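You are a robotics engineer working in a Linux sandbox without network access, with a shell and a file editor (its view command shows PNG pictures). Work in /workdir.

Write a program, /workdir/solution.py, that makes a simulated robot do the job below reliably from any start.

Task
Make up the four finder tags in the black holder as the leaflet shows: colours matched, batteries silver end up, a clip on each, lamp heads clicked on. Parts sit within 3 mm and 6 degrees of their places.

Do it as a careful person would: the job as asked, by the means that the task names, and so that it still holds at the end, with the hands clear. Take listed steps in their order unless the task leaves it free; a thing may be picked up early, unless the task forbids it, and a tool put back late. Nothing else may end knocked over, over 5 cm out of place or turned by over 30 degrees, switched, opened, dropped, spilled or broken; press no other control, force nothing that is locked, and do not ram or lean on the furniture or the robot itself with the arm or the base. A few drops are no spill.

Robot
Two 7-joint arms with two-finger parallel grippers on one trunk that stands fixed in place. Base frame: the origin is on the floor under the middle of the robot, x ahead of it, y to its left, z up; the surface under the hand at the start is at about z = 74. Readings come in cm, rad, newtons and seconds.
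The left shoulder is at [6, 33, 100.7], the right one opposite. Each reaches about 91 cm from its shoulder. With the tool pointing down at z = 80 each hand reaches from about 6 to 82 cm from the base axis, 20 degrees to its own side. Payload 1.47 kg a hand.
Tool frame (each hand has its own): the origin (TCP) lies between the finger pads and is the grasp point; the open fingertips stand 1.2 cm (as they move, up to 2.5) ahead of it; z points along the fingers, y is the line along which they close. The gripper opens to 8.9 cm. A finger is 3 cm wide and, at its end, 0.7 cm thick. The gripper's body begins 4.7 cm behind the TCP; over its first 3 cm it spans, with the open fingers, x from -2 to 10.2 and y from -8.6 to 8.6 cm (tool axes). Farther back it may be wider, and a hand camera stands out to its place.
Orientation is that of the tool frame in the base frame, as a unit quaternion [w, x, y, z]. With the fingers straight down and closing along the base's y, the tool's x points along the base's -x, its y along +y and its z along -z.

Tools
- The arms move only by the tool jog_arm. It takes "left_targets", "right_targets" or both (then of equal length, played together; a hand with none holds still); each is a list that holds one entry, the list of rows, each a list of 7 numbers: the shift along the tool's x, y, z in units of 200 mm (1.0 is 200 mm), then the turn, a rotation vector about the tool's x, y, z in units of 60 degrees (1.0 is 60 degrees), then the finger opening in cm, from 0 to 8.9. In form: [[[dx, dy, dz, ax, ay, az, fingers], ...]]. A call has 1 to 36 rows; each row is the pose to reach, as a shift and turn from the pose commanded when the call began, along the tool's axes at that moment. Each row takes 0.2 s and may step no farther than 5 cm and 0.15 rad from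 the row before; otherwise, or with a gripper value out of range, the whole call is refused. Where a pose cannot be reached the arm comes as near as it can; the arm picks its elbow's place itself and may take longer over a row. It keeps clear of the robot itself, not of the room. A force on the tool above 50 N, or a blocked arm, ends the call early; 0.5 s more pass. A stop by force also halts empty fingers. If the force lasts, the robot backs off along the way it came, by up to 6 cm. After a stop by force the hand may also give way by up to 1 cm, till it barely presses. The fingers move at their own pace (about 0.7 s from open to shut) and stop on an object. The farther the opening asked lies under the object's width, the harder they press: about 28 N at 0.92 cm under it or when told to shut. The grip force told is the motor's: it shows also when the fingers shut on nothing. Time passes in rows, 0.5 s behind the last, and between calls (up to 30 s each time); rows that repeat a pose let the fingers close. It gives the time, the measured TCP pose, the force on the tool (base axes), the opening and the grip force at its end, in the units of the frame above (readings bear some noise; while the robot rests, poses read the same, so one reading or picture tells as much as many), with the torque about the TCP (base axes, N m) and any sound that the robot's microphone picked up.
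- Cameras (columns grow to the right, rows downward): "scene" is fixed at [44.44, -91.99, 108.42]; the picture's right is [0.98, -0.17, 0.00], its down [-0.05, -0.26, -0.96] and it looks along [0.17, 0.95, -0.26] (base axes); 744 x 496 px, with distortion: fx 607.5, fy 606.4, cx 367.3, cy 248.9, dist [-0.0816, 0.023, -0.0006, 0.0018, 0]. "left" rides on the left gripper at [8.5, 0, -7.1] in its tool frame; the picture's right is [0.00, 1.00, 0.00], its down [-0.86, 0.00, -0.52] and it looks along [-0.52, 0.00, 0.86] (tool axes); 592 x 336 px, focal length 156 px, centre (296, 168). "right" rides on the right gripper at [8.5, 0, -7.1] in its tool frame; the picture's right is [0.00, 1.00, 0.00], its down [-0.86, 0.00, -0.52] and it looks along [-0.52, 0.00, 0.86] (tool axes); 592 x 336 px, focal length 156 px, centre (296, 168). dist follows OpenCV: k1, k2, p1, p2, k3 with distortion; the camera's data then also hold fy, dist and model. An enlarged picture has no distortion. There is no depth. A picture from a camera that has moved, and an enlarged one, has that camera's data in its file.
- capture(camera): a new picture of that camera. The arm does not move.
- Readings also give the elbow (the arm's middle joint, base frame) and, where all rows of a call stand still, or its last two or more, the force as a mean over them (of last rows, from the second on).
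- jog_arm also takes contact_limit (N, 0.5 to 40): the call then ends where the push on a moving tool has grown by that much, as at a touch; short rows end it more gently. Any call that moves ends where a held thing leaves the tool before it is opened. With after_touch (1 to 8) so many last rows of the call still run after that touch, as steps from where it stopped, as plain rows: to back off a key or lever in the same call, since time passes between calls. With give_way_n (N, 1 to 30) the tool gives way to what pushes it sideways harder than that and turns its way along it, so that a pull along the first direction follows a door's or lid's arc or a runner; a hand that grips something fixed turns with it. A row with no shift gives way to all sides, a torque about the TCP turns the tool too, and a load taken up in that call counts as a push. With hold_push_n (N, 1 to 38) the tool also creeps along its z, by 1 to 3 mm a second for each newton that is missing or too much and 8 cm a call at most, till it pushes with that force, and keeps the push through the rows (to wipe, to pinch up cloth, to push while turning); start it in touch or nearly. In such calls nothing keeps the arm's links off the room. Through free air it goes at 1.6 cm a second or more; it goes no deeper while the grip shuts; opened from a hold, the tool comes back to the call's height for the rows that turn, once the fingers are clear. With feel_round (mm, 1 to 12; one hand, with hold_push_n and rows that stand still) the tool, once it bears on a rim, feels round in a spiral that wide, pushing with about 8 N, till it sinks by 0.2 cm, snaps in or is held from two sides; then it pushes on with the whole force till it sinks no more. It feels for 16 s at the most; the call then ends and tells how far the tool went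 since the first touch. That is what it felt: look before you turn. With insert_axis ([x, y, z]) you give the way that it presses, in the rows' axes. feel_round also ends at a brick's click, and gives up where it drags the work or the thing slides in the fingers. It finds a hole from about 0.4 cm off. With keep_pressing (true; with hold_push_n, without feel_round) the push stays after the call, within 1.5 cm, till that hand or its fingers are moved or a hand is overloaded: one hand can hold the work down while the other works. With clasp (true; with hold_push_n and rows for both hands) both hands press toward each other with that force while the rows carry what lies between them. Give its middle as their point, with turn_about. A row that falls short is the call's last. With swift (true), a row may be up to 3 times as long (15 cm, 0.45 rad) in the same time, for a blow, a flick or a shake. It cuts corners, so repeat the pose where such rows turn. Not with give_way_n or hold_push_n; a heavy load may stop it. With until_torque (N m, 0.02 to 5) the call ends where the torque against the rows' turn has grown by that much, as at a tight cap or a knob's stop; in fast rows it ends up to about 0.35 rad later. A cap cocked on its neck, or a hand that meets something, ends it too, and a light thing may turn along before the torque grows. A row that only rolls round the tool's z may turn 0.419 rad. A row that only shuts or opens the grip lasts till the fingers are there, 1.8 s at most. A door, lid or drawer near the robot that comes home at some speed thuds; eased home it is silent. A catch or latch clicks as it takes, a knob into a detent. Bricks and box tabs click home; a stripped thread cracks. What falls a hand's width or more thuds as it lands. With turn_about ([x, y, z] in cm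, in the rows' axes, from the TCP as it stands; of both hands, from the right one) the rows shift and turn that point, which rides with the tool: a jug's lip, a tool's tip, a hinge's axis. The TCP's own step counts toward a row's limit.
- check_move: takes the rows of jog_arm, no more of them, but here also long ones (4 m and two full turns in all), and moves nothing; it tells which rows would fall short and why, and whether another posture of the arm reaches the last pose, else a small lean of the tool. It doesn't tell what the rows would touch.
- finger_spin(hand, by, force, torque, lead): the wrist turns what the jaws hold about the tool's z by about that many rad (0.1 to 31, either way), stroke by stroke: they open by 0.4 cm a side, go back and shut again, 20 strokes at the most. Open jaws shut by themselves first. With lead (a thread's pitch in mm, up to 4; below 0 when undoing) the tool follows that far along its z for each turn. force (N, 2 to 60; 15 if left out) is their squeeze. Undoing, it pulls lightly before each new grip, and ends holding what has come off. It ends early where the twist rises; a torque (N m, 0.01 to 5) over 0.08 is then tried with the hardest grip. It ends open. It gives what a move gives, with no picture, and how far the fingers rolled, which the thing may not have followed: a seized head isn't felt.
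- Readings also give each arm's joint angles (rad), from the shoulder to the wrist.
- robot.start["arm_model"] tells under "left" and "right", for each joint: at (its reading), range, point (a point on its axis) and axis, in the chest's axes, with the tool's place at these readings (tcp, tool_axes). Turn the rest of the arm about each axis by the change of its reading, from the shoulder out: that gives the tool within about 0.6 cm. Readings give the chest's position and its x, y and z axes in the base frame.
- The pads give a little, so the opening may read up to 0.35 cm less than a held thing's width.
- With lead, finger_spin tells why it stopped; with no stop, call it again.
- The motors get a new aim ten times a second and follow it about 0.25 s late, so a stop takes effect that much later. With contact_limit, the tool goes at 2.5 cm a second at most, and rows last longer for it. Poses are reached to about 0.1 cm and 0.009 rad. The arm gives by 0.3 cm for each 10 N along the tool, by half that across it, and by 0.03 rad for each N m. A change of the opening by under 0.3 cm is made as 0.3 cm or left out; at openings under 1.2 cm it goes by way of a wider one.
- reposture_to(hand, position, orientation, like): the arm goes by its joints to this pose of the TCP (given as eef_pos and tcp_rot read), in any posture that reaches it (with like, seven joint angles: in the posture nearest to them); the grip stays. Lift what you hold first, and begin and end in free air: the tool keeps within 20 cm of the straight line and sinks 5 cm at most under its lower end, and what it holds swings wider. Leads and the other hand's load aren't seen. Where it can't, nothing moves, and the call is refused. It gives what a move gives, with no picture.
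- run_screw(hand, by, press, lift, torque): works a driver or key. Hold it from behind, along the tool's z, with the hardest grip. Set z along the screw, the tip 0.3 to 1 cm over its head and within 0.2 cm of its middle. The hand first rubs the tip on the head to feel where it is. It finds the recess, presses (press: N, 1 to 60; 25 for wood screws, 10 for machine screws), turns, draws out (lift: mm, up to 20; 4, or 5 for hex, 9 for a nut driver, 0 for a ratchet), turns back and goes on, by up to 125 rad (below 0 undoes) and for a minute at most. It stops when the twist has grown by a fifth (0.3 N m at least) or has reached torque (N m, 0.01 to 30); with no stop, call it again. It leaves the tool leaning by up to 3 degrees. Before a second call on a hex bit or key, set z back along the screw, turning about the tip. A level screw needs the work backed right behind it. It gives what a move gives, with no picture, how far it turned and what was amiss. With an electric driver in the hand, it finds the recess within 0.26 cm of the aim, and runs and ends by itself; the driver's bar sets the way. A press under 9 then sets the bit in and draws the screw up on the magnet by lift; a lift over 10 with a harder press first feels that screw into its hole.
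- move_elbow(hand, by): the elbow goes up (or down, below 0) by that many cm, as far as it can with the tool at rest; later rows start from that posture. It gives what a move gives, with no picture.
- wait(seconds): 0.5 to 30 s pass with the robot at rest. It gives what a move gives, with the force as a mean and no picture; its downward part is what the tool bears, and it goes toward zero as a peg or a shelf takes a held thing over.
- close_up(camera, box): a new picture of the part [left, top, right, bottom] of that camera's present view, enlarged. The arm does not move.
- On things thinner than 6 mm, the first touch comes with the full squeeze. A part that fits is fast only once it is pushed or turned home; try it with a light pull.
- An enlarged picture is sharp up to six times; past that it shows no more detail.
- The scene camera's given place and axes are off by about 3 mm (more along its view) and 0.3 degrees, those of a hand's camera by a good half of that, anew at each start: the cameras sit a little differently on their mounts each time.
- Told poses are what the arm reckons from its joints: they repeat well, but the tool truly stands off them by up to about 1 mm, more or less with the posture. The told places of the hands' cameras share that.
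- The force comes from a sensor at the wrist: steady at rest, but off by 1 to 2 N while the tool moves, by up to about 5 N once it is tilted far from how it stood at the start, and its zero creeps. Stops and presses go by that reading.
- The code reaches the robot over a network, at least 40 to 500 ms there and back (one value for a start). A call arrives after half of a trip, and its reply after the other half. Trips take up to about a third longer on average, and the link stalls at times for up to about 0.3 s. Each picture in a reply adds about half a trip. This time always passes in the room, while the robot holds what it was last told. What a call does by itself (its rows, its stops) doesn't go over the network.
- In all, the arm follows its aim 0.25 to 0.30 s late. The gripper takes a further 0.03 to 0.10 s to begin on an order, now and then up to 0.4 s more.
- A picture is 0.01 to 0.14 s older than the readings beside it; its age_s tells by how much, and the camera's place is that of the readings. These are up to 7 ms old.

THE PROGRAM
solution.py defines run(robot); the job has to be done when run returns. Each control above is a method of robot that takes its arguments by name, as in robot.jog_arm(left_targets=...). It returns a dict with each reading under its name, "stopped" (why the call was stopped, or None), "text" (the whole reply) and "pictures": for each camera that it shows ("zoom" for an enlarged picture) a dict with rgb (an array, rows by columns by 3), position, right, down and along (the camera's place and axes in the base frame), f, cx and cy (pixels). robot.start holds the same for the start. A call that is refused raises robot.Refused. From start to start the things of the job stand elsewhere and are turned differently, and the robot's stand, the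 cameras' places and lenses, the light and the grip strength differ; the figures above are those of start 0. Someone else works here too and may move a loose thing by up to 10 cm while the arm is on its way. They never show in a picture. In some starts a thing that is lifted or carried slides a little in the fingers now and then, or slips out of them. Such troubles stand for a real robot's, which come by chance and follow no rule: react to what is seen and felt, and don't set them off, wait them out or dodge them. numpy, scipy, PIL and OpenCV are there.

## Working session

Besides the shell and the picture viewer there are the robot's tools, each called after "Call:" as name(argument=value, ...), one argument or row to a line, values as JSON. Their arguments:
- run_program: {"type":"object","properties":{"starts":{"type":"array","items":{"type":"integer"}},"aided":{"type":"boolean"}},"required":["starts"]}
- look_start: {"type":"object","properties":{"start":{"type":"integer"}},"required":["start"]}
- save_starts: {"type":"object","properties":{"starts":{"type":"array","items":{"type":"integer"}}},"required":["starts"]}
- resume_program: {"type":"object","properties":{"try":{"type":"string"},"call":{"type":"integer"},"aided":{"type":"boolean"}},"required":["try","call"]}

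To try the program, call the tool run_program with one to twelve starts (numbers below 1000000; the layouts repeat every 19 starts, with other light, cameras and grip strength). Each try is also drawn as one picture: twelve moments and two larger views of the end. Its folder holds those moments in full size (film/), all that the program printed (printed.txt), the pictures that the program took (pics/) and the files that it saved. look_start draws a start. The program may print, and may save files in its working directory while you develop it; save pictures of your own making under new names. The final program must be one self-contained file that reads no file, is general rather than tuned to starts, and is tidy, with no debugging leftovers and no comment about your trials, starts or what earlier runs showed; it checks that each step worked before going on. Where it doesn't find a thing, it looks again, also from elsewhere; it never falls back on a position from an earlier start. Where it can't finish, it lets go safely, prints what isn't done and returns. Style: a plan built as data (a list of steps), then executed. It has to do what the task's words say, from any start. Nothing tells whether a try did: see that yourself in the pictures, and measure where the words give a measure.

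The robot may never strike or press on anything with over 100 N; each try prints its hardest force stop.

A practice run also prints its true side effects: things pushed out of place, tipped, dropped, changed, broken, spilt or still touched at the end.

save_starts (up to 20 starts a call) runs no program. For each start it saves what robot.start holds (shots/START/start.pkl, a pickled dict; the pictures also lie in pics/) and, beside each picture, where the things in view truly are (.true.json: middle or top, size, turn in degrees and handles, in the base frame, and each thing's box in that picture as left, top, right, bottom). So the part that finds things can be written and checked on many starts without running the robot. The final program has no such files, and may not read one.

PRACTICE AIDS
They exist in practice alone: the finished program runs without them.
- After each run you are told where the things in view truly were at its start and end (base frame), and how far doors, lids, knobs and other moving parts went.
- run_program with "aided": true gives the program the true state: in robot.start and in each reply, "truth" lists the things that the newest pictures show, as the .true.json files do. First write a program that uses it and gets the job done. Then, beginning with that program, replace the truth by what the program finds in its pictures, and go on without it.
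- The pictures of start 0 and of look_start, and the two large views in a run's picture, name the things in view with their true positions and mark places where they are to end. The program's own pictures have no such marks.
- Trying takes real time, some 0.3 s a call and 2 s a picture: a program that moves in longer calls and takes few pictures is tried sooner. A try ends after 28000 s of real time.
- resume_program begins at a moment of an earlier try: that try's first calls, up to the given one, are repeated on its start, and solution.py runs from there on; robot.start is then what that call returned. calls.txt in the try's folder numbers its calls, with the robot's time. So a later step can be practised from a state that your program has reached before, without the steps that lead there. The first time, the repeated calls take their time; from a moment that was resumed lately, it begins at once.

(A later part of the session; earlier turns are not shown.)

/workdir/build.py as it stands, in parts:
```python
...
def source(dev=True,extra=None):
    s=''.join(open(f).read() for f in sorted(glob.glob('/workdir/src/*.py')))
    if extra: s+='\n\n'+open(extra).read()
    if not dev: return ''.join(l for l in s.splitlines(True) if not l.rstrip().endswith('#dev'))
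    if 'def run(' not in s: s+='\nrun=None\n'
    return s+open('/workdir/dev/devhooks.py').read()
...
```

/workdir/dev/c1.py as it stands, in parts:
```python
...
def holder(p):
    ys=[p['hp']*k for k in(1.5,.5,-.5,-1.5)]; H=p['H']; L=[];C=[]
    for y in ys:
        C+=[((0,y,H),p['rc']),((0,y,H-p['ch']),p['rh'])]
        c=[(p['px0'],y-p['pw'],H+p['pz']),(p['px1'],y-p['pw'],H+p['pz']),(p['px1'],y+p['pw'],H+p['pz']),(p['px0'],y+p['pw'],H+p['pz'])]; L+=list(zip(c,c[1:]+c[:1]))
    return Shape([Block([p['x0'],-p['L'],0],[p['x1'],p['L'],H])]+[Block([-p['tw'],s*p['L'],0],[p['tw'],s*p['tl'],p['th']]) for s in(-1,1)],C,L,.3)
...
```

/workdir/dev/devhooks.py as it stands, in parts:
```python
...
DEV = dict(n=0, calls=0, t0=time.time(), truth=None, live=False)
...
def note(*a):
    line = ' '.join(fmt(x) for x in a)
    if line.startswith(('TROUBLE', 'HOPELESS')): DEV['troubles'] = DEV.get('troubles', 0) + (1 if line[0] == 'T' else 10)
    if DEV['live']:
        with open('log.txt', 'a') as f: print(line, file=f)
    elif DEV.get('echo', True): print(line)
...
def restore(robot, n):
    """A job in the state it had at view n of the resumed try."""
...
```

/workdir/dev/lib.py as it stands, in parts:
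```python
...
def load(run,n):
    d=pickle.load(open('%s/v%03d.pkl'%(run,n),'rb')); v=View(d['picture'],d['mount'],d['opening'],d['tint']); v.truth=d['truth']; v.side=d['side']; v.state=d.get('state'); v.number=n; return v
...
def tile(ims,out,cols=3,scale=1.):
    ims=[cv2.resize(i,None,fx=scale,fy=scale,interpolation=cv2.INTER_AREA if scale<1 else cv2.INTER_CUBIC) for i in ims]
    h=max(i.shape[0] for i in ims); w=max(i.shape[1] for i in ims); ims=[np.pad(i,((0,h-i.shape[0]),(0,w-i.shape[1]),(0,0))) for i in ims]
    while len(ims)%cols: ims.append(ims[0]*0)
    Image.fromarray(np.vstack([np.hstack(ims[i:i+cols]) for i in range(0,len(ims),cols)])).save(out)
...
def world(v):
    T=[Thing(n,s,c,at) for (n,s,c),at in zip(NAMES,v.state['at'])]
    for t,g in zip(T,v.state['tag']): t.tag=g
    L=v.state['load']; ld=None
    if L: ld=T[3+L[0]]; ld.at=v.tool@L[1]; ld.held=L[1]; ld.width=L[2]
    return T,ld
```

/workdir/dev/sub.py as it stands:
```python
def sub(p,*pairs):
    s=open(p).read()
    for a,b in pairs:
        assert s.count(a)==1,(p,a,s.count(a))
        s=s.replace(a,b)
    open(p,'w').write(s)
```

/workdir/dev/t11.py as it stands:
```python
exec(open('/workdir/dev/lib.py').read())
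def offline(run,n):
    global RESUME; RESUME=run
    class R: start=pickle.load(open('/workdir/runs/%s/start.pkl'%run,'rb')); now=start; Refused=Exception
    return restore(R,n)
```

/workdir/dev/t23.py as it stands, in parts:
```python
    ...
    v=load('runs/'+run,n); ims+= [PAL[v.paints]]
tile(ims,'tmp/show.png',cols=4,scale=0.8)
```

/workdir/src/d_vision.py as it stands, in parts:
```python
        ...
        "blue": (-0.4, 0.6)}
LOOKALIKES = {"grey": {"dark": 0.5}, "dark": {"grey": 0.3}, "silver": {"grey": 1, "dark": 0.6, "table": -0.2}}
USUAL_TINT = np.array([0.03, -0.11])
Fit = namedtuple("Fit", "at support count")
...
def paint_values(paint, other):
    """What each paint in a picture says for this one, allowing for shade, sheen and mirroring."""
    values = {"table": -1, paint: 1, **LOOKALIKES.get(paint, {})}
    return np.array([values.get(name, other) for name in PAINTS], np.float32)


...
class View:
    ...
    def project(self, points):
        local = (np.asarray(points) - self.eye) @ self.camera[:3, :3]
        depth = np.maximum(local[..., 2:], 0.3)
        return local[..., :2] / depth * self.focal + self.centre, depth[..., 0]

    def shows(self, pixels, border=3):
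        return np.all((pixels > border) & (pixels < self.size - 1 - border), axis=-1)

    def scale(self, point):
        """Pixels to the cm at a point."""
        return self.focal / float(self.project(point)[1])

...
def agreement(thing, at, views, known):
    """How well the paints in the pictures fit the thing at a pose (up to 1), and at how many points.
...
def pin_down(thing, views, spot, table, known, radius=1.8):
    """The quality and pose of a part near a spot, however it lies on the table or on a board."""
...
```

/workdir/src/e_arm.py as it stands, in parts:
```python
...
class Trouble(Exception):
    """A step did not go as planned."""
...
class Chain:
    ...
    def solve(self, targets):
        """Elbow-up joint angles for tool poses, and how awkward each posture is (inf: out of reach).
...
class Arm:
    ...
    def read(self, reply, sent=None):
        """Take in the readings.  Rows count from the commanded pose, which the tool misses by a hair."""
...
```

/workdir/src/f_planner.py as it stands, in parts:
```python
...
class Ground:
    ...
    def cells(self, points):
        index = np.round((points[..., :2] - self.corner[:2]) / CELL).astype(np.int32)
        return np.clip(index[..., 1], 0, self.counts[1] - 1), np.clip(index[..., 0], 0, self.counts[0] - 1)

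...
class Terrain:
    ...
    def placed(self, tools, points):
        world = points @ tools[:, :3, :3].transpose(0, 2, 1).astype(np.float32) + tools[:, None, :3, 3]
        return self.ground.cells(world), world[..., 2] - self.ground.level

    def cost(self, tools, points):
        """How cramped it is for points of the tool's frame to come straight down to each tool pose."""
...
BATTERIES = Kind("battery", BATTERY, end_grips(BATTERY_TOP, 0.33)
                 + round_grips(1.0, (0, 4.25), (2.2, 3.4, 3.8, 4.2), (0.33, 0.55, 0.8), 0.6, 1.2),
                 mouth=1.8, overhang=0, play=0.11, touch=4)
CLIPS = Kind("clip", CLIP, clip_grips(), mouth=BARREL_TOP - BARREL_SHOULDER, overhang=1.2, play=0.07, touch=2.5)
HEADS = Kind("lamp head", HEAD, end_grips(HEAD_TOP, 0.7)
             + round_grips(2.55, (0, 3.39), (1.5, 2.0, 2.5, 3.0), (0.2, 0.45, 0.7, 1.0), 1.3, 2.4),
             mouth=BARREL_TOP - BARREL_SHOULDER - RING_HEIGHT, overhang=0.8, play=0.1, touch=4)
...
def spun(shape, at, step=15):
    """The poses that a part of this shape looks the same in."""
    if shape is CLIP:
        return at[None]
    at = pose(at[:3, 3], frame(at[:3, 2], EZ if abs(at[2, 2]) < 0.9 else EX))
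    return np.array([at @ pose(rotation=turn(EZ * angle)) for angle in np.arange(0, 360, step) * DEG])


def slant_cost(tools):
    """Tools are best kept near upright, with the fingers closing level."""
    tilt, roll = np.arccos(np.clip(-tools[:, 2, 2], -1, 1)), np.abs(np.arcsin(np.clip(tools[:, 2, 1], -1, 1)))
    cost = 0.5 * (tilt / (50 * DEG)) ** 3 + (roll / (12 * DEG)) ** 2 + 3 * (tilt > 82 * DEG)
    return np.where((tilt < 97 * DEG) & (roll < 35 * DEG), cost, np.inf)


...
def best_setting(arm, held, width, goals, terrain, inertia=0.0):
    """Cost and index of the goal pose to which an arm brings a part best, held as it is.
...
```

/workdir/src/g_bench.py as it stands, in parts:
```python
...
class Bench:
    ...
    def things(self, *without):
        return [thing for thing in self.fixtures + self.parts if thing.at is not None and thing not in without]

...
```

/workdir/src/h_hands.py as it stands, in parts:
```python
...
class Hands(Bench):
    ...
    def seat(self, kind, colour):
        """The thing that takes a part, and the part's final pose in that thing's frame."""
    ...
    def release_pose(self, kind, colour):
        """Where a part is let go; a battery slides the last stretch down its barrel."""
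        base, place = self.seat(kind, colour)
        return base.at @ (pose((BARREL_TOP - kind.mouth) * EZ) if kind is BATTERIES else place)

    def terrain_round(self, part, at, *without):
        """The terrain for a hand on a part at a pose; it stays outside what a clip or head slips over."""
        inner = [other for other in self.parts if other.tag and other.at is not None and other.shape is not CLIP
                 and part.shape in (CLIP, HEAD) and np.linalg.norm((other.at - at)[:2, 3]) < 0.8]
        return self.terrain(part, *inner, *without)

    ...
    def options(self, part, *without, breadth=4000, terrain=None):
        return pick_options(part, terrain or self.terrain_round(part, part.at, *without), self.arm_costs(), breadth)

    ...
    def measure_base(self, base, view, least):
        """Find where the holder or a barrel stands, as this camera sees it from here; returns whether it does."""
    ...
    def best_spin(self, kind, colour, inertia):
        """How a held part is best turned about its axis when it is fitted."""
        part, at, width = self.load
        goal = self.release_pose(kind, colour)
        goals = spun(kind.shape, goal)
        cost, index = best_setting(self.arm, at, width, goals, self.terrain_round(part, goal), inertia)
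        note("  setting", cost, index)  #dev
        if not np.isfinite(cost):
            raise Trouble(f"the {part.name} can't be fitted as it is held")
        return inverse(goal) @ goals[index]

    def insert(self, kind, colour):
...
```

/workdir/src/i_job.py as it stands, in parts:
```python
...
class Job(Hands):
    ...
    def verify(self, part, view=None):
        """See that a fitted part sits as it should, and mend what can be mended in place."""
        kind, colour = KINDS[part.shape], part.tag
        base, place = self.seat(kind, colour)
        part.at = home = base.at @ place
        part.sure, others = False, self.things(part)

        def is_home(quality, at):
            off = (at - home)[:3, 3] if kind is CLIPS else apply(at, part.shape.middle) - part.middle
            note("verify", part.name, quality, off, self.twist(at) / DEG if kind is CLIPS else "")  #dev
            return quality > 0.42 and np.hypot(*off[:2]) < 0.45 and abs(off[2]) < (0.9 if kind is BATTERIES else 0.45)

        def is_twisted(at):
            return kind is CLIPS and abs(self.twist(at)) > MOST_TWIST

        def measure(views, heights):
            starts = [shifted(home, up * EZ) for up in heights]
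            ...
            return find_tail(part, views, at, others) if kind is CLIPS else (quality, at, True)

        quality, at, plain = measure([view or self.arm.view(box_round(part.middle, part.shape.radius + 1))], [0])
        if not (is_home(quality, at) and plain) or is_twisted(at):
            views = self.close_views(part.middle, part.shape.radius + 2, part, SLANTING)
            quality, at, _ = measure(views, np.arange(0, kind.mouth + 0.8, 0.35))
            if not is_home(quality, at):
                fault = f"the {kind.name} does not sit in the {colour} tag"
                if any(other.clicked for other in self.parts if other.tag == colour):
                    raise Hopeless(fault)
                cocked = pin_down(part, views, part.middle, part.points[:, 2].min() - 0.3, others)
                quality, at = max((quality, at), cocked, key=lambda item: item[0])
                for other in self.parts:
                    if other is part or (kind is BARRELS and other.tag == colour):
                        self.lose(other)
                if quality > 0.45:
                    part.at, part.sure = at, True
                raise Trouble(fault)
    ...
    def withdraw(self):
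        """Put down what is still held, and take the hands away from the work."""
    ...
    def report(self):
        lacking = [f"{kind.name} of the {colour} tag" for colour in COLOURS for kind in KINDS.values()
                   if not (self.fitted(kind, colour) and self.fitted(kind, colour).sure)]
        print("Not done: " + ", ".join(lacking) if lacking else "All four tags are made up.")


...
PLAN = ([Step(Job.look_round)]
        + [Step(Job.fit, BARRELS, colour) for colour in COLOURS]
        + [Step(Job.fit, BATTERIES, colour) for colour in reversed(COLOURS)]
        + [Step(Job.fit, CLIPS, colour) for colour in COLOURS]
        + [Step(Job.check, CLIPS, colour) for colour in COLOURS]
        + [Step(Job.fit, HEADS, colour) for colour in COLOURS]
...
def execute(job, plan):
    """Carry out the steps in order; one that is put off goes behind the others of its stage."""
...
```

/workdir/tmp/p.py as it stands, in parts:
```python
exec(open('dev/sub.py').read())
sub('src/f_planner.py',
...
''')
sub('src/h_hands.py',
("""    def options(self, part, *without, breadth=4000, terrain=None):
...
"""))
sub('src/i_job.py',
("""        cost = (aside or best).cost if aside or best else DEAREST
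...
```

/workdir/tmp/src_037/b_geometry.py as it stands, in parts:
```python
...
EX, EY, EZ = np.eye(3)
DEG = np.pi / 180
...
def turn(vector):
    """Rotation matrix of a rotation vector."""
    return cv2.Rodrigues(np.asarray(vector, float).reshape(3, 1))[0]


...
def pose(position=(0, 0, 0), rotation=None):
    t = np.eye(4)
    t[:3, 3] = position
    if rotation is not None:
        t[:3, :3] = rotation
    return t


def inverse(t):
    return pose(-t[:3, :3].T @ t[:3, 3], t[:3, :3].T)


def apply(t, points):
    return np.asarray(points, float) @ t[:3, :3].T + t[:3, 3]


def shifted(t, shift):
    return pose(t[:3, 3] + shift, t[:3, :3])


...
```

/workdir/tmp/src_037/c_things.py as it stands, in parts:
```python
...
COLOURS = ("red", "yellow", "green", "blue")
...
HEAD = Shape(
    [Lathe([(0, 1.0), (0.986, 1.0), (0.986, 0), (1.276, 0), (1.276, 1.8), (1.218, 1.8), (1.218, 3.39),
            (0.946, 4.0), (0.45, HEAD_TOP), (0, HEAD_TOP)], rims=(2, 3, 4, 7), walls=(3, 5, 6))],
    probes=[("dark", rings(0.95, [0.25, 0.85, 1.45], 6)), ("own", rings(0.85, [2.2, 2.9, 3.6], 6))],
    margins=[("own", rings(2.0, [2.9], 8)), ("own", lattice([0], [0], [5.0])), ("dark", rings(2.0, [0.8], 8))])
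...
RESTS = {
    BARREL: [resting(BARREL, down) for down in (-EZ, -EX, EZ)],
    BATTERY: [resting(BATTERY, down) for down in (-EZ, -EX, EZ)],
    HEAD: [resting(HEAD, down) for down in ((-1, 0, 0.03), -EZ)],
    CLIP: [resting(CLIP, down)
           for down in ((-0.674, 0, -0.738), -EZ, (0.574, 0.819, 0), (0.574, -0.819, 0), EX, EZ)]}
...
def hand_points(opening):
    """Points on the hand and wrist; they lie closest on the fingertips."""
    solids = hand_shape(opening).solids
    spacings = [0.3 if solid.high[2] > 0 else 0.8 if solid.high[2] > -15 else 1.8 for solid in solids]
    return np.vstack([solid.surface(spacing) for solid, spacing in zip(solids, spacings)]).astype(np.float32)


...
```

```bash
cd /workdir; cat > /tmp/a.py <<'E'
exec(open('/workdir/dev/t11.py').read())
for run,n in (('043_start172',197),('043_start175',172)):
    j=offline(run,n); v=load('runs/'+run,n)
    part,at,width=j.load; arm=j.arm; arm.tool=v.tool
    def show():
        goal=j.release_pose(HEADS,'blue'); goals=spun(HEAD,goal); tools=goals@inverse(at)
        ter=j.terrain_round(part,goal)
        print(run,'goal',goal[:3,3],goal[:3,2], 'held',at[:3,3],at[:3,2])
        print(' slant',np.round(slant_cost(tools),1))
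        print(' chain',np.round(arm.chain.solve(tools+pose(3*EZ)-np.eye(4))[1],1))
        print(' open',np.round(ter.cost(tools,hand_points(round(width+.8,1))),1))
        print(' shut',np.round(ter.cost(tools,hand_points(round(width,1))),1))
        return goal,tools,ter
    show()
    j.measure_base(j.seat(HEADS,'blue')[0],v,0.45)
    goal,tools,ter=show()
    for t in j.parts:
        if t.tag in ('blue','green'): print(t.name,t.tag,t.at[:3,3],t.at[:3,2])
    k=np.argmin(arm.chain.solve(tools+pose(3*EZ)-np.eye(4))[1]+slant_cost(tools))
    P=hand_points(round(width+.8,1)); cells,h=ter.placed(tools[k:k+1],P); bad=(h<=ter.layers[0][cells])[0]
    print(k,bad.sum(),apply(tools[k],P[bad])[:8], ter.layers[0][cells][0][bad][:8]+j.ground.level)
E
python /tmp/a.py
```

```text
043_start172 goal [ 72.12125441 -13.33787213  80.31359456] [ 1.82892363e-06 -2.34548613e-03  9.99997249e-01] held [-1.22139671  0.00495432  3.00293726] [ 0.86378585 -0.0023111  -0.50385382]
 slant [0.9 0.9 0.9 0.8 0.8 0.8 0.8 0.8 0.8 0.8 0.9 0.9 0.9 0.9 0.9 0.9 0.9 0.9
 0.9 0.9 0.9 0.9 0.9 0.9]
 chain [inf inf inf inf inf inf 0.8 0.2 0.3 8.1 inf 0.6 0.2 0.3 inf inf inf inf
 inf inf inf inf inf inf]
 open [23.3 25.8 29.3  inf  inf  inf  inf  inf  inf  inf  3.   1.2  0.3  1.2
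  1.2  1.2  3.   3.   3.   1.2  1.2 13.1 27.7 27.7]
 shut [inf inf inf inf inf inf inf inf inf inf  3.  3. inf inf inf inf inf inf
 inf inf inf inf inf inf]
base blue barrel 0.466 57.281 [-0.008 0.077 0.013] [-0.129 -0.386]
043_start172 goal [ 72.10735609 -13.27173134  80.326746  ] [-0.00224633 -0.00673599  0.99997479] held [-1.22139671  0.00495432  3.00293726] [ 0.86378585 -0.0023111  -0.50385382]
 slant [0.8 0.8 0.8 0.8 0.8 0.8 0.8 0.8 0.8 0.8 0.9 0.9 0.9 0.9 0.9 0.9 0.9 0.9
 0.9 0.9 0.9 0.9 0.9 0.9]
 chain [inf inf inf inf inf inf 0.8 0.2 0.3 8.2 inf 0.6 0.2 0.3 inf inf inf inf
 inf inf inf inf inf inf]
 open [23.1 25.6 27.2  inf  inf  inf  inf  inf  inf  inf  1.2  1.2  1.2  1.2
  1.2  1.2  3.   3.   inf  1.2  1.2 13.  27.5 27.4]
 shut [inf inf inf inf inf inf inf inf inf inf inf inf inf inf inf inf inf inf
 inf inf inf inf inf inf]
green barrel green [72.13838194 -7.12483299 74.67653131] [-0.00470929 -0.00300546  0.99998439]
blue barrel blue [ 72.12018261 -13.23326882  74.61688995] [-0.00224633 -0.00673599  0.99997479]
green lamp head green [72.11540546 -7.09830105 80.357841  ] [-1.88621145e-04  4.53448645e-03  9.99989701e-01]
battery green [72.0441969  -7.11863197 77.30213235] [0.0207924  0.0036413  0.99977718]
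battery blue [ 72.01840627 -13.35984092  77.63552473] [-0.01607564  0.00408283  0.99986244]
clip blue [ 72.15586101 -13.37779605  79.48823891] [0.00251224 0.00397865 0.99998893]
clip green [72.04551791 -7.07744368 79.5372818 ] [8.24248758e-04 1.02281699e-03 9.99999137e-01]
7 45 [[73.40416641 -6.8819703  83.35703228]
 [72.79232448 -7.04550986 83.35309248]
 [72.97259294 -7.71012981 82.94592726]
 [72.87312762 -7.36108582 83.90398515]
 [72.95393076 -7.67666174 84.45487776]
 [72.18048267 -7.20904939 83.34915269]
 [72.36075113 -7.87366934 82.94198746]
 [72.26128581 -7.52462534 83.90004535]] [83.8475804  84.62412115 84.46080347 84.54262396 84.46080347 84.7084622
 84.54445978 84.70983835]
043_start175 goal [ 62.13369456 -13.26970534  80.37535007] [ 0.03212696 -0.02329622  0.99921226] held [-1.16421053 -0.01908228  2.97344731] [ 0.86107214  0.00655544 -0.50844055]
 slant [0.9 0.9 0.9 0.9 0.9 0.9 0.8 0.8 0.8 0.8 0.7 0.8 0.8 0.8 0.8 0.8 0.9 0.9
 0.9 0.9 0.9 0.9 0.9 0.9]
 chain [inf inf inf inf inf inf inf 0.2 0.3 0.3 0.3 0.3 8.5 inf inf 1.  0.3 0.3
 0.3 0.3 0.4 inf inf inf]
 open [24.6 27.3 29.   inf  inf  inf  inf  inf  inf  inf  3.   1.2  1.2  1.2
  1.2  inf  inf  inf  1.2  1.2  1.2  0.3 23.3 27.5]
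 shut [26.4  inf  inf  inf  inf  inf  inf  inf  inf  inf  inf  inf  inf  inf
  inf  inf  inf  inf  inf  inf  inf  inf 26.   inf]
base blue barrel 0.787 63.187 [0.064 0.045 0.024] [0.236 -1.780]
043_start175 goal [ 62.12725754 -13.24458174  80.39959908] [ 0.00411613 -0.03106627  0.99950885] held [-1.16421053 -0.01908228  2.97344731] [ 0.86107214  0.00655544 -0.50844055]
 slant [0.9 0.9 0.8 0.8 0.8 0.8 0.8 0.8 0.8 0.8 0.8 0.8 0.8 0.9 0.9 0.9 0.9 0.9
 0.9 0.9 0.9 0.9 0.9 0.9]
 chain [inf inf inf inf inf inf 7.8 0.3 0.3 0.3 0.3 0.4 inf inf inf 1.3 0.3 0.3
 0.3 0.3 0.3 inf inf inf]
 open [20.9 24.  25.4  inf  inf  inf  inf  inf  inf  inf  1.2  1.2  1.2  1.2
  1.2  inf  inf  inf  1.2  1.2  1.2  0.3 20.  24. ]
 shut [ inf  inf  inf  inf  inf  inf  inf  inf  inf  inf  inf  inf  inf  inf
  inf  inf  inf  inf  inf  inf  inf  inf 22.7 25.8]
green barrel green [62.1777233  -7.19712128 74.65306466] [ 0.0030797  -0.00479428  0.99998377]
blue barrel blue [ 62.10375446 -13.06719333  74.69240354] [ 0.00411613 -0.03106627  0.99950885]
green lamp head green [62.14076439 -7.1828411  80.33627989] [6.93656760e-04 2.87622573e-03 9.99995623e-01]
battery blue [ 61.95316234 -13.22831058  77.31579827] [ 0.03110846 -0.00895811  0.99947587]
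battery green [61.99713397 -7.09137304 77.39980552] [ 0.04913368 -0.01514708  0.99867735]
clip blue [ 62.06915744 -13.1773782   79.56671936] [0.00592697 0.00262828 0.99997898]
clip green [62.16614241 -7.12269822 79.55172003] [0.00395651 0.0011812  0.99999148]
7 32 [[63.03323285 -7.76027685 83.09035042]
 [62.95085861 -7.43709382 84.05904397]
 [62.24988492 -7.26745025 83.52000028]
 [62.42073801 -7.92139294 83.09201885]
 [62.33836378 -7.59820991 84.0607124 ]
 [62.50921686 -8.2521526  83.63273097]
 [62.74810502 -6.32979585 83.65696101]
 [62.91183918 -6.95649075 83.24681225]] [84.2845134  84.51995079 84.68665115 84.52146046 84.68729107 84.13389198
 84.43367378 84.51876251]
```

```bash
cd /workdir; cp -r src tmp/src_043; cat > /tmp/e.py <<'E'
exec(open('dev/sub.py').read())
sub('src/d_vision.py',
('''LOOKALIKES = {"grey": {"dark": 0.5}, "dark": {"grey": 0.3}, "silver": {"grey": 1, "dark": 0.6, "table": -0.2}}
''','''LOOKALIKES = {"grey": {"dark": 0.5}, "dark": {"grey": 0.3}, "silver": {"grey": 1, "dark": 0.6, "table": -0.2},
              **{colour: {other: -1.5 for other in COLOURS if other != colour} for colour in COLOURS}}
'''),
('''allowing for shade, sheen and mirroring."""''','''allowing for shade and sheen but for no wrong colour."""'''))
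sub('src/h_hands.py',
('''        cost, index = best_setting(self.arm, at, width, goals, self.terrain_round(part, goal), inertia)
        note("  setting", cost, index)  #dev
        if not np.isfinite(cost):
            raise Trouble(f"the {part.name} can't be fitted as it is held")
        return inverse(goal) @ goals[index]
''','''        for raised in (0, 0.15):
            cost, index = best_setting(self.arm, at, width, goals + pose(raised * EZ) - np.eye(4),
                                       self.terrain_round(part, goal), inertia)
            note("  setting", cost, index)  #dev
            if np.isfinite(cost):
                return inverse(goal) @ goals[index]
        raise Trouble(f"the {part.name} can't be fitted as it is held")
'''))
sub('src/i_job.py',
('''        part.sure, others = False, self.things(part)
''','''        part.sure, others = False, self.things(part)
        shut = any(other.clicked for other in self.parts if other.tag == colour)
        half_hidden = kind is BATTERIES or (kind is CLIPS and shut)
'''),
('''abs(off[2]) < (0.9 if kind is BATTERIES else 0.45)''','''abs(off[2]) < (0.9 if half_hidden else 0.45)'''),
('''                if any(other.clicked for other in self.parts if other.tag == colour):
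''','''                if shut:
'''))
E
python /tmp/e.py; grep -n "COLOURS =" src/*.py; cat > /tmp/a.py <<'E'
exec(open('/workdir/dev/t11.py').read())
run='043_start182'
V=[load('runs/'+run,n) for n in (153,154,155,156)]
T,ld=world(V[2])
red=[t for t in T if t.name=='red lamp head'][0]; green=[t for t in T if t.name=='green lamp head'][0]
known=[t for t in T if t.at is not None and t not in (red,green)]
for t in (red,green):
    print(t.name,[round(pin_down(t,vs,np.array([55.8,-24.5,75.2]),74.0,known)[0],3) for vs in (V[:2],V[2:])])
for run,n in (('043_start172',197),('043_start175',172)):
    j=offline(run,n); v=load('runs/'+run,n); j.arm.tool=v.tool
    j.measure_base(j.seat(HEADS,'blue')[0],v,0.45); j.best_spin(HEADS,'blue',1.5)
# how often a coloured part's own pixels are classed as another colour
import collections
worst=[]
for run in sorted(glob.glob('runs/043_start1*'))+sorted(glob.glob('runs/037_start1*')):
    fs=sorted(glob.glob(run+'/v*.pkl'))
    if not fs or run.endswith('182'): continue
    for n in range(13,len(fs),5):
        v=load(run,n)
        if v.state is None: continue
        T,ld=world(v); known=[t for t in T if t.at is not None]
        for t in known:
            if t.colour and v.scale(t.middle)>6:
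                others=[k for k in known if k is not t]
                new,c=agreement(t,t.at,[v],others)
                keep={c_:LOOKALIKES.pop(c_) for c_ in COLOURS}
                old,_=agreement(t,t.at,[v],others); LOOKALIKES.update(keep)
                if c>22: worst.append((round(old-new,2),round(old,2),c,run,n,t.name,t.tag))
worst.sort(reverse=True); print(len(worst)); print(*worst[:25],sep='\n')
E
time python /tmp/a.py
```

```text
src/c_things.py:6:COLOURS = ("red", "yellow", "green", "blue")
red lamp head [0.508, 0.22]
green lamp head [0.859, 0.87]
base blue barrel 0.466 57.281 [-0.008 0.077 0.013] [-0.129 -0.386]
  setting inf 0
  setting 2.627 11
base blue barrel 0.787 63.187 [0.064 0.045 0.024] [0.236 -1.780]
  setting inf 0
  setting 3.333 19
442
(np.float64(0.07), np.float64(0.87), 42, 'runs/043_start174', 23, 'green barrel', None)
(np.float64(0.05), np.float64(0.85), 29, 'runs/043_start172', 43, 'blue barrel', 'blue')
(np.float64(0.05), np.float64(0.61), 27, 'runs/043_start181', 13, 'green lamp head', None)
(np.float64(0.04), np.float64(0.51), 33, 'runs/043_start183', 23, 'green lamp head', None)
(np.float64(0.0), np.float64(0.92), 45, 'runs/043_start183', 43, 'blue barrel', None)
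(np.float64(0.0), np.float64(0.92), 45, 'runs/043_start183', 38, 'blue barrel', None)
(np.float64(0.0), np.float64(0.92), 45, 'runs/043_start183', 33, 'green barrel', None)
(np.float64(0.0), np.float64(0.92), 45, 'runs/043_start183', 23, 'yellow barrel', None)
(np.float64(0.0), np.float64(0.92), 45, 'runs/043_start183', 13, 'red barrel', None)
(np.float64(0.0), np.float64(0.92), 45, 'runs/043_start183', 13, 'blue barrel', None)
(np.float64(0.0), np.float64(0.92), 45, 'runs/043_start181', 43, 'blue barrel', None)
(np.float64(0.0), np.float64(0.92), 45, 'runs/043_start181', 33, 'green barrel', None)
(np.float64(0.0), np.float64(0.92), 45, 'runs/043_start181', 23, 'yellow barrel', None)
(np.float64(0.0), np.float64(0.92), 45, 'runs/043_start181', 13, 'blue barrel', None)
(np.float64(0.0), np.float64(0.92), 45, 'runs/043_start180', 58, 'yellow barrel', None)
(np.float64(0.0), np.float64(0.92), 45, 'runs/043_start180', 48, 'yellow barrel', None)
(np.float64(0.0), np.float64(0.92), 45, 'runs/043_start180', 48, 'red barrel', None)
(np.float64(0.0), np.float64(0.92), 45, 'runs/043_start180', 43, 'blue barrel', None)
(np.float64(0.0), np.float64(0.92), 45, 'runs/043_start180', 13, 'red barrel', None)
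(np.float64(0.0), np.float64(0.92), 45, 'runs/043_start180', 13, 'green barrel', None)
(np.float64(0.0), np.float64(0.92), 45, 'runs/043_start179', 43, 'blue barrel', None)
(np.float64(0.0), np.float64(0.92), 45, 'runs/043_start179', 38, 'blue barrel', None)
(np.float64(0.0), np.float64(0.92), 45, 'runs/043_start179', 33, 'green barrel', None)
(np.float64(0.0), np.float64(0.92), 45, 'runs/043_start179', 23, 'yellow barrel', None)
(np.float64(0.0), np.float64(0.92), 45, 'runs/043_start178', 43, 'blue barrel', None)
real	1m45.364s
user	1m44.056s
sys	0m0.661s
```

```bash
cd /workdir; cat dev/exp_stuck.py; sed -n '/^_run = run/,$p' dev/devhooks.py; grep -n "HOPELESS" dev/devhooks.py; cat build.py
```

```text
RESUME='040_start115'
def run(robot):
    job=restore(robot,54)
    for p in job.parts:
        if p.name=='blue barrel': p.tag='blue'
    try: execute(job,[Step(Job.fit,BARRELS,'blue',False),Step(Job.fit,BARRELS,'red',False)]+PLAN[5:])
    finally: job.withdraw(); job.report()
_run = run
def run(robot):
    try: _run(Logged.resumed(robot, globals()['RESUME']) if 'RESUME' in globals() else Logged(robot))
    except Guard: print('cut by the dev guard')
    finally: note('real seconds', time.time() - DEV['t0'], 'cpu', time.process_time())
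14:    if line.startswith(('TROUBLE', 'HOPELESS')): DEV['troubles'] = DEV.get('troubles', 0) + (1 if line[0] == 'T' else 10)
"""python build.py [final | dev | path/to/experiment.py]"""
import glob,sys
def source(dev=True,extra=None):
    s=''.join(open(f).read() for f in sorted(glob.glob('/workdir/src/*.py')))
    if extra: s+='\n\n'+open(extra).read()
    if not dev: return ''.join(l for l in s.splitlines(True) if not l.rstrip().endswith('#dev'))
    if 'def run(' not in s: s+='\nrun=None\n'
    return s+open('/workdir/dev/devhooks.py').read()
if __name__=='__main__':
    m=sys.argv[1] if len(sys.argv)>1 else 'dev'
    s=source(m!='final',m if m.endswith('.py') else None); compile(s,'solution.py','exec')
    open('/workdir/solution.py','w').write(s); print(m,len(s.splitlines()),'lines')
```

```bash
cd /workdir; cat > dev/exp_182.py <<'E'
RESUME='043_start182'
def run(robot):
    job=restore(robot,152); DEV['troubles']=-100
    part=job.load.part; job.load=None; job.arm.width=job.arm.opening
    part.last_seen=np.array([48.3,-23.5,81.0])
    try: execute(job,PLAN[17:])
    finally: job.withdraw(); job.report()
E
python build.py dev/exp_182.py; python - <<'E'
import build
exec(build.source(False)); print([(s.action.__name__,s.kind and s.kind.name,s.colour) for s in PLAN[17:]])
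E
sed -n 398,403p runs/043_start182/calls.txt | cut -c1-150
```

```text
dev/exp_182.py 2609 lines
[('fit', 'lamp head', 'red'), ('fit', 'lamp head', 'yellow'), ('fit', 'lamp head', 'green'), ('fit', 'lamp head', 'blue'), ('check', 'lamp head', 'red'), ('check', 'lamp head', 'yellow'), ('check', 'lamp head', 'green'), ('check', 'lamp head', 'blue')]
398 803.7 s jog_arm
399 805.1 s jog_arm
400 806.7 s jog_arm
401 808.6 s reposture_to
402 810.0 s jog_arm
403 810.2 s close_up
```

Call:
resume_program(
  try="043_start182",
  call=399,
)

```text
start 182: the program ran to its end; ended at 1308 s after 231 calls; force stops 0; side effects: none; picture: runs/044_start182/film.png
truly, at the start (base frame, cm): tag barrel middle [39.1, 19.5, 77.2], turned -77.0 degrees; battery middle [46.1, 18.3, 76.7], turned -90.0 degrees; parcel clip middle [53.9, -11.8, 75.8], turned -73.0 degrees; tag barrel middle [31.9, -5.8, 77.2], turned -112.0 degrees; battery middle [46.1, 13.1, 76.7], turned -90.0 degrees; parcel clip middle [35.8, -21.4, 74.4], turned 46.0 degrees; tag barrel middle [43.7, 25.1, 77.2], turned -95.0 degrees; battery middle [46.1, 7.9, 76.7], turned -90.0 degrees; parcel clip middle [51.3, 7.4, 74.4], turned -175.0 degrees; tag barrel middle [34.3, 0.6, 77.2], turned 15.0 degrees; battery middle [46.1, 2.7, 76.7], turned -90.0 degrees; parcel clip middle [63.1, -29.9, 74.4], turned -69.0 degrees; lamp head middle [46.2, -31.0, 75.3], turned 65.0 degrees; lamp head middle [41.3, 5.8, 75.3], turned 137.0 degrees; lamp head middle [49.6, -24.4, 75.3], turned -90.0 degrees; lamp head middle [46.1, -4.5, 75.3], turned 170.0 degrees
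truly, at the end (base frame, cm): tag barrel middle [57.2, 5.3, 77.8], turned -76.0 degrees; battery middle [57.1, 5.3, 79.6], turned -88.0 degrees; parcel clip middle [57.0, 5.3, 78.7], turned -90.0 degrees; tag barrel middle [57.1, -0.8, 77.8], turned -113.0 degrees; battery middle [57.1, -0.8, 79.6], turned -94.0 degrees; parcel clip middle [56.9, -7.0, 78.7], turned -90.0 degrees; tag barrel middle [57.0, -7.1, 77.8], turned -94.0 degrees; battery middle [57.0, -7.0, 79.6], turned -99.0 degrees; parcel clip middle [57.0, -13.2, 78.7], turned -89.0 degrees; tag barrel middle [57.1, -13.3, 77.8], turned 31.0 degrees; battery middle [57.1, -13.3, 79.6], turned -104.0 degrees; parcel clip middle [57.0, -0.8, 78.7], turned -89.0 degrees; lamp head middle [83.6, -21.3, 75.3], turned -115.0 degrees; lamp head middle [57.1, -0.8, 82.5], turned 95.0 degrees; lamp head middle [57.1, -7.0, 82.6], turned -141.0 degrees; lamp head middle [57.1, -13.3, 82.6], turned -59.0 degrees
no lamp head for the red tag is to be seen
no lamp head for the red tag is to be seen
Not done: lamp head of the red tag
```

```bash
cd /workdir; cat > /tmp/a.py <<'E'
exec(open('/workdir/dev/t11.py').read())
run='runs/044_start182'
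p=np.array([83.6,-21.3,75.3]); ims=[]
for f in sorted(glob.glob(run+'/v*.pkl')):
    n=int(f[-7:-4]); v=load(run,n); uv,d=v.project(p)
    if v.shows(uv,8) and d>1:
        im=v.rgb.copy(); cv2.circle(im,tuple(int(a) for a in uv),14,(255,0,255),1); cv2.putText(im,str(n),(4,14),0,.5,(0,255,255),1); ims.append((v.eye[1],im)); print(n,v.eye,uv)
v=load('runs/043_start182',0)
for n in range(0,13):
    v=load('runs/043_start182',n); uv,d=v.project(p)
    if v.shows(uv,8) and d>1:
        im=v.rgb.copy(); cv2.circle(im,tuple(int(a) for a in uv),14,(255,0,255),1); cv2.putText(im,'043:'+str(n),(4,14),0,.5,(0,255,255),1); ims.append((v.eye[1],im)); print('043',n,v.eye,uv)
ims.sort(key=lambda a:a[0])
tile([i for _,i in ims[:4]],'tmp/show.png',cols=2)
E
python /tmp/a.py
```

```text
32 [ 53.36251125 -35.79388776  84.96042165] [ 91.31103746 195.40222198]
40 [34.46398867 -2.53014575 83.18362403] [263.67034918 218.92455429]
```

View /workdir/tmp/show.png

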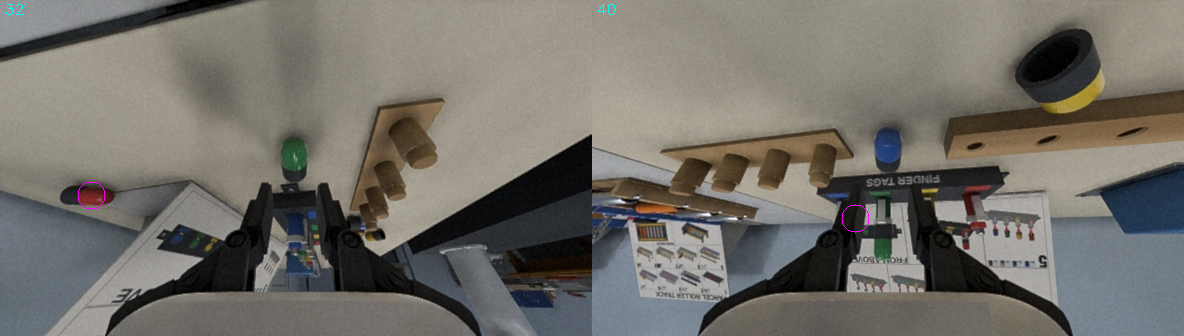

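```bash
cd /workdir; tail -3 runs/044_start182/calls.txt; wc -l runs/044_start182/calls.txt; ls runs/044_start182/v*.pkl | tail -1; grep -v '   #\|   view\|^find' runs/044_start182/log.txt | cut -c1-160 | head -30; cat > /tmp/a.py <<'E'
exec(open('/workdir/dev/t11.py').read())
run='044_start182'
j=offline(run,20); g=j.ground
im=np.dstack([g.top*120+g.bare*100,g.clutter*10,g.clutter*0]).astype(np.uint8)
r,c=g.cells(np.array([83.6,-21.3,75.]))
cv2.circle(im,(int(c),int(r)),15,(255,255,255),2)
for t in j.things():
    r,c=g.cells(t.points); im[r,c]=(0,0,255)
Image.fromarray(np.transpose(im,(1,0,2))[::-1,::-1]).resize((900,600)).save('tmp/show.png')
red=[p for p in j.parts if p.name=='red lamp head'][0]
print(j.holder.at[:3,3])
g.clutter[:]=0
for ang in range(0,360,45):
    red.at=shifted(pose(rotation=turn(EZ*ang*DEG))@RESTS[HEAD][0],np.array([83.6,-21.3,74.]))
    o=j.options(red); print(ang,red.at[:3,2].round(2),len(o),o and (round(o[0].cost,2),o[0].arm.side,o[0].tool[:3,2].round(2)))
E
python /tmp/a.py
```

```text
628 1301.6 s close_up
629 1304.7 s jog_arm
630 1307.5 s jog_arm
630 runs/044_start182/calls.txt
runs/044_start182/v090.pkl
  weak green lamp head -0.947 72
lost green lamp head
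HOPELESS no lamp head for the red tag is to be seen
  not easy 7.587 [1.1]
MOVE green green lamp head right fit 4.012 [55.13 -25.74 77.14]z[0.060 0.364 -0.930]x[-0.151 -0.917 -0.369] lean 70.000 0.900 spin 0.000
track green lamp head 0.740 144.725 [0.027 -0.047 0.070] 1.290
track green lamp head 0.830 129.559 [-0.008 0.006 -0.003] 0.206
load green lamp head 0.667 128.755 [0.025 0.011 -0.032] [0.024 0.250 0.114] 
  setting 1.783 8
  stand off [1.498 -2.599 3.000] 4.785
load green lamp head 0.554 120.661 [-0.023 0.003 0.012] [-0.042 0.032 -0.201] 
base green barrel 0.601 64.730 [0.041 0.015 0.018] [0.495 -0.001]
  setting 1.633 8
load green lamp head 0.520 121.077 [0.015 -0.002 -0.008] [0.015 0.158 0.077] 
base green barrel 0.950 4.031 [0.241 -0.180 0.003] [0.724 -0.234]
  start error (0, 0) [-0.004 0.045 1.154] 0.113
  short [0.040 0.086 0.105]
verify green lamp head 0.520 [0.035 0.016 0.142] 
MOVE blue blue lamp head right fit 4.169 [45.02 -4.376 77.19]z[0.526 -0.094 -0.845]x[-0.832 0.149 -0.535] lean 60.000 0.900 spin 0.000
track blue lamp head 0.779 141.748 [0.090 0.002 0.057] 0.325
track blue lamp head 0.779 113.792 [-0.057 0.012 0.030] 0.111
load blue lamp head 0.600 112.613 [-0.005 0.002 -0.029] [0.060 0.011 0.186] 
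  setting 1.733 20
  stand off [-1.504 2.596 2.374] 4.524
load blue lamp head 0.603 106.727 [-0.019 0.003 0.007] [0.004 0.080 0.015] 
base blue barrel 0.800 61.000 [0.038 0.033 -0.014] [0.226 0.063]
  setting 1.549 20
load blue lamp head 0.619 106.734 [0.017 -0.003 -0.013] [0.040 0.063 0.122] 
base blue barrel 0.864 2.005 [0.125 0.113 -0.000] [0.186 0.054]
  start error (0, 0) [0.019 0.023 1.151] 0.206
[57.06051403 -4.08409727 73.99353322]
0 [ 1.    0.   -0.03] 31 (np.float64(2.91), 'right', array([ 0.31,  0.  , -0.95]))
45 [ 0.71  0.71 -0.03] 29 (np.float64(3.83), 'right', array([ 0.34,  0.34, -0.88]))
90 [ 0.    1.   -0.03] 4 (np.float64(11.56), 'right', array([ 0.26, -0.03, -0.97]))
135 [-0.71  0.71 -0.03] 6 (np.float64(3.56), 'right', array([ 0.37, -0.37, -0.85]))
180 [-1.    0.   -0.03] 8 (np.float64(4.17), 'right', array([ 0.37,  0.  , -0.93]))
225 [-0.71 -0.71 -0.03] 14 (np.float64(2.55), 'right', array([ 0.37,  0.37, -0.85]))
270 [-0.   -1.   -0.03] 11 (np.float64(5.29), 'right', array([ 0.5 ,  0.03, -0.87]))
315 [ 0.71 -0.71 -0.03] 18 (np.float64(5.57), 'right', array([ 0.34,  0.37, -0.87]))
```

View /workdir/tmp/show.png

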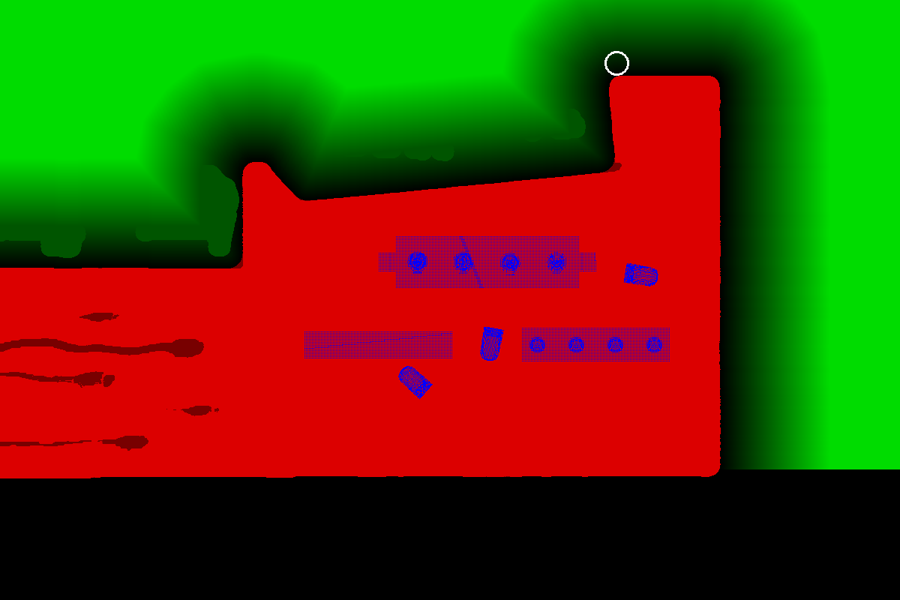

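```bash
cd /workdir; python build.py final; grep -n 'DEV\|note(\|pickle\|open(' solution.py; awk 'length>120' solution.py; python -m pyflakes solution.py 2>&1 | head; cp solution.py tmp/solution_045.py; rm -rf tmp/src_045; cp -r src tmp/src_045; head -20 solution.py; grep -n -i 'trial\|start [0-9]\|earlier run' solution.py; df -h /workdir | tail -1
```

```text
final 2492 lines
python3.13: No module named pyflakes
"""Make up the four finder tags in the black holder: barrel, battery, clip and lamp head.

Lengths are in cm, angles in rad, forces in N.  A pose is a 4 x 4 matrix.
"""
import contextlib
import functools
import itertools
from collections import namedtuple

import cv2
import numpy as np
from scipy.spatial.transform import Rotation


# ---------------------------------------------------------------- poses

EX, EY, EZ = np.eye(3)
DEG = np.pi / 180


2054:        offset is a trial shift along and across the line of sight, in units of the part's play.
/dev/vda        252G   30G   52G  37% /
```

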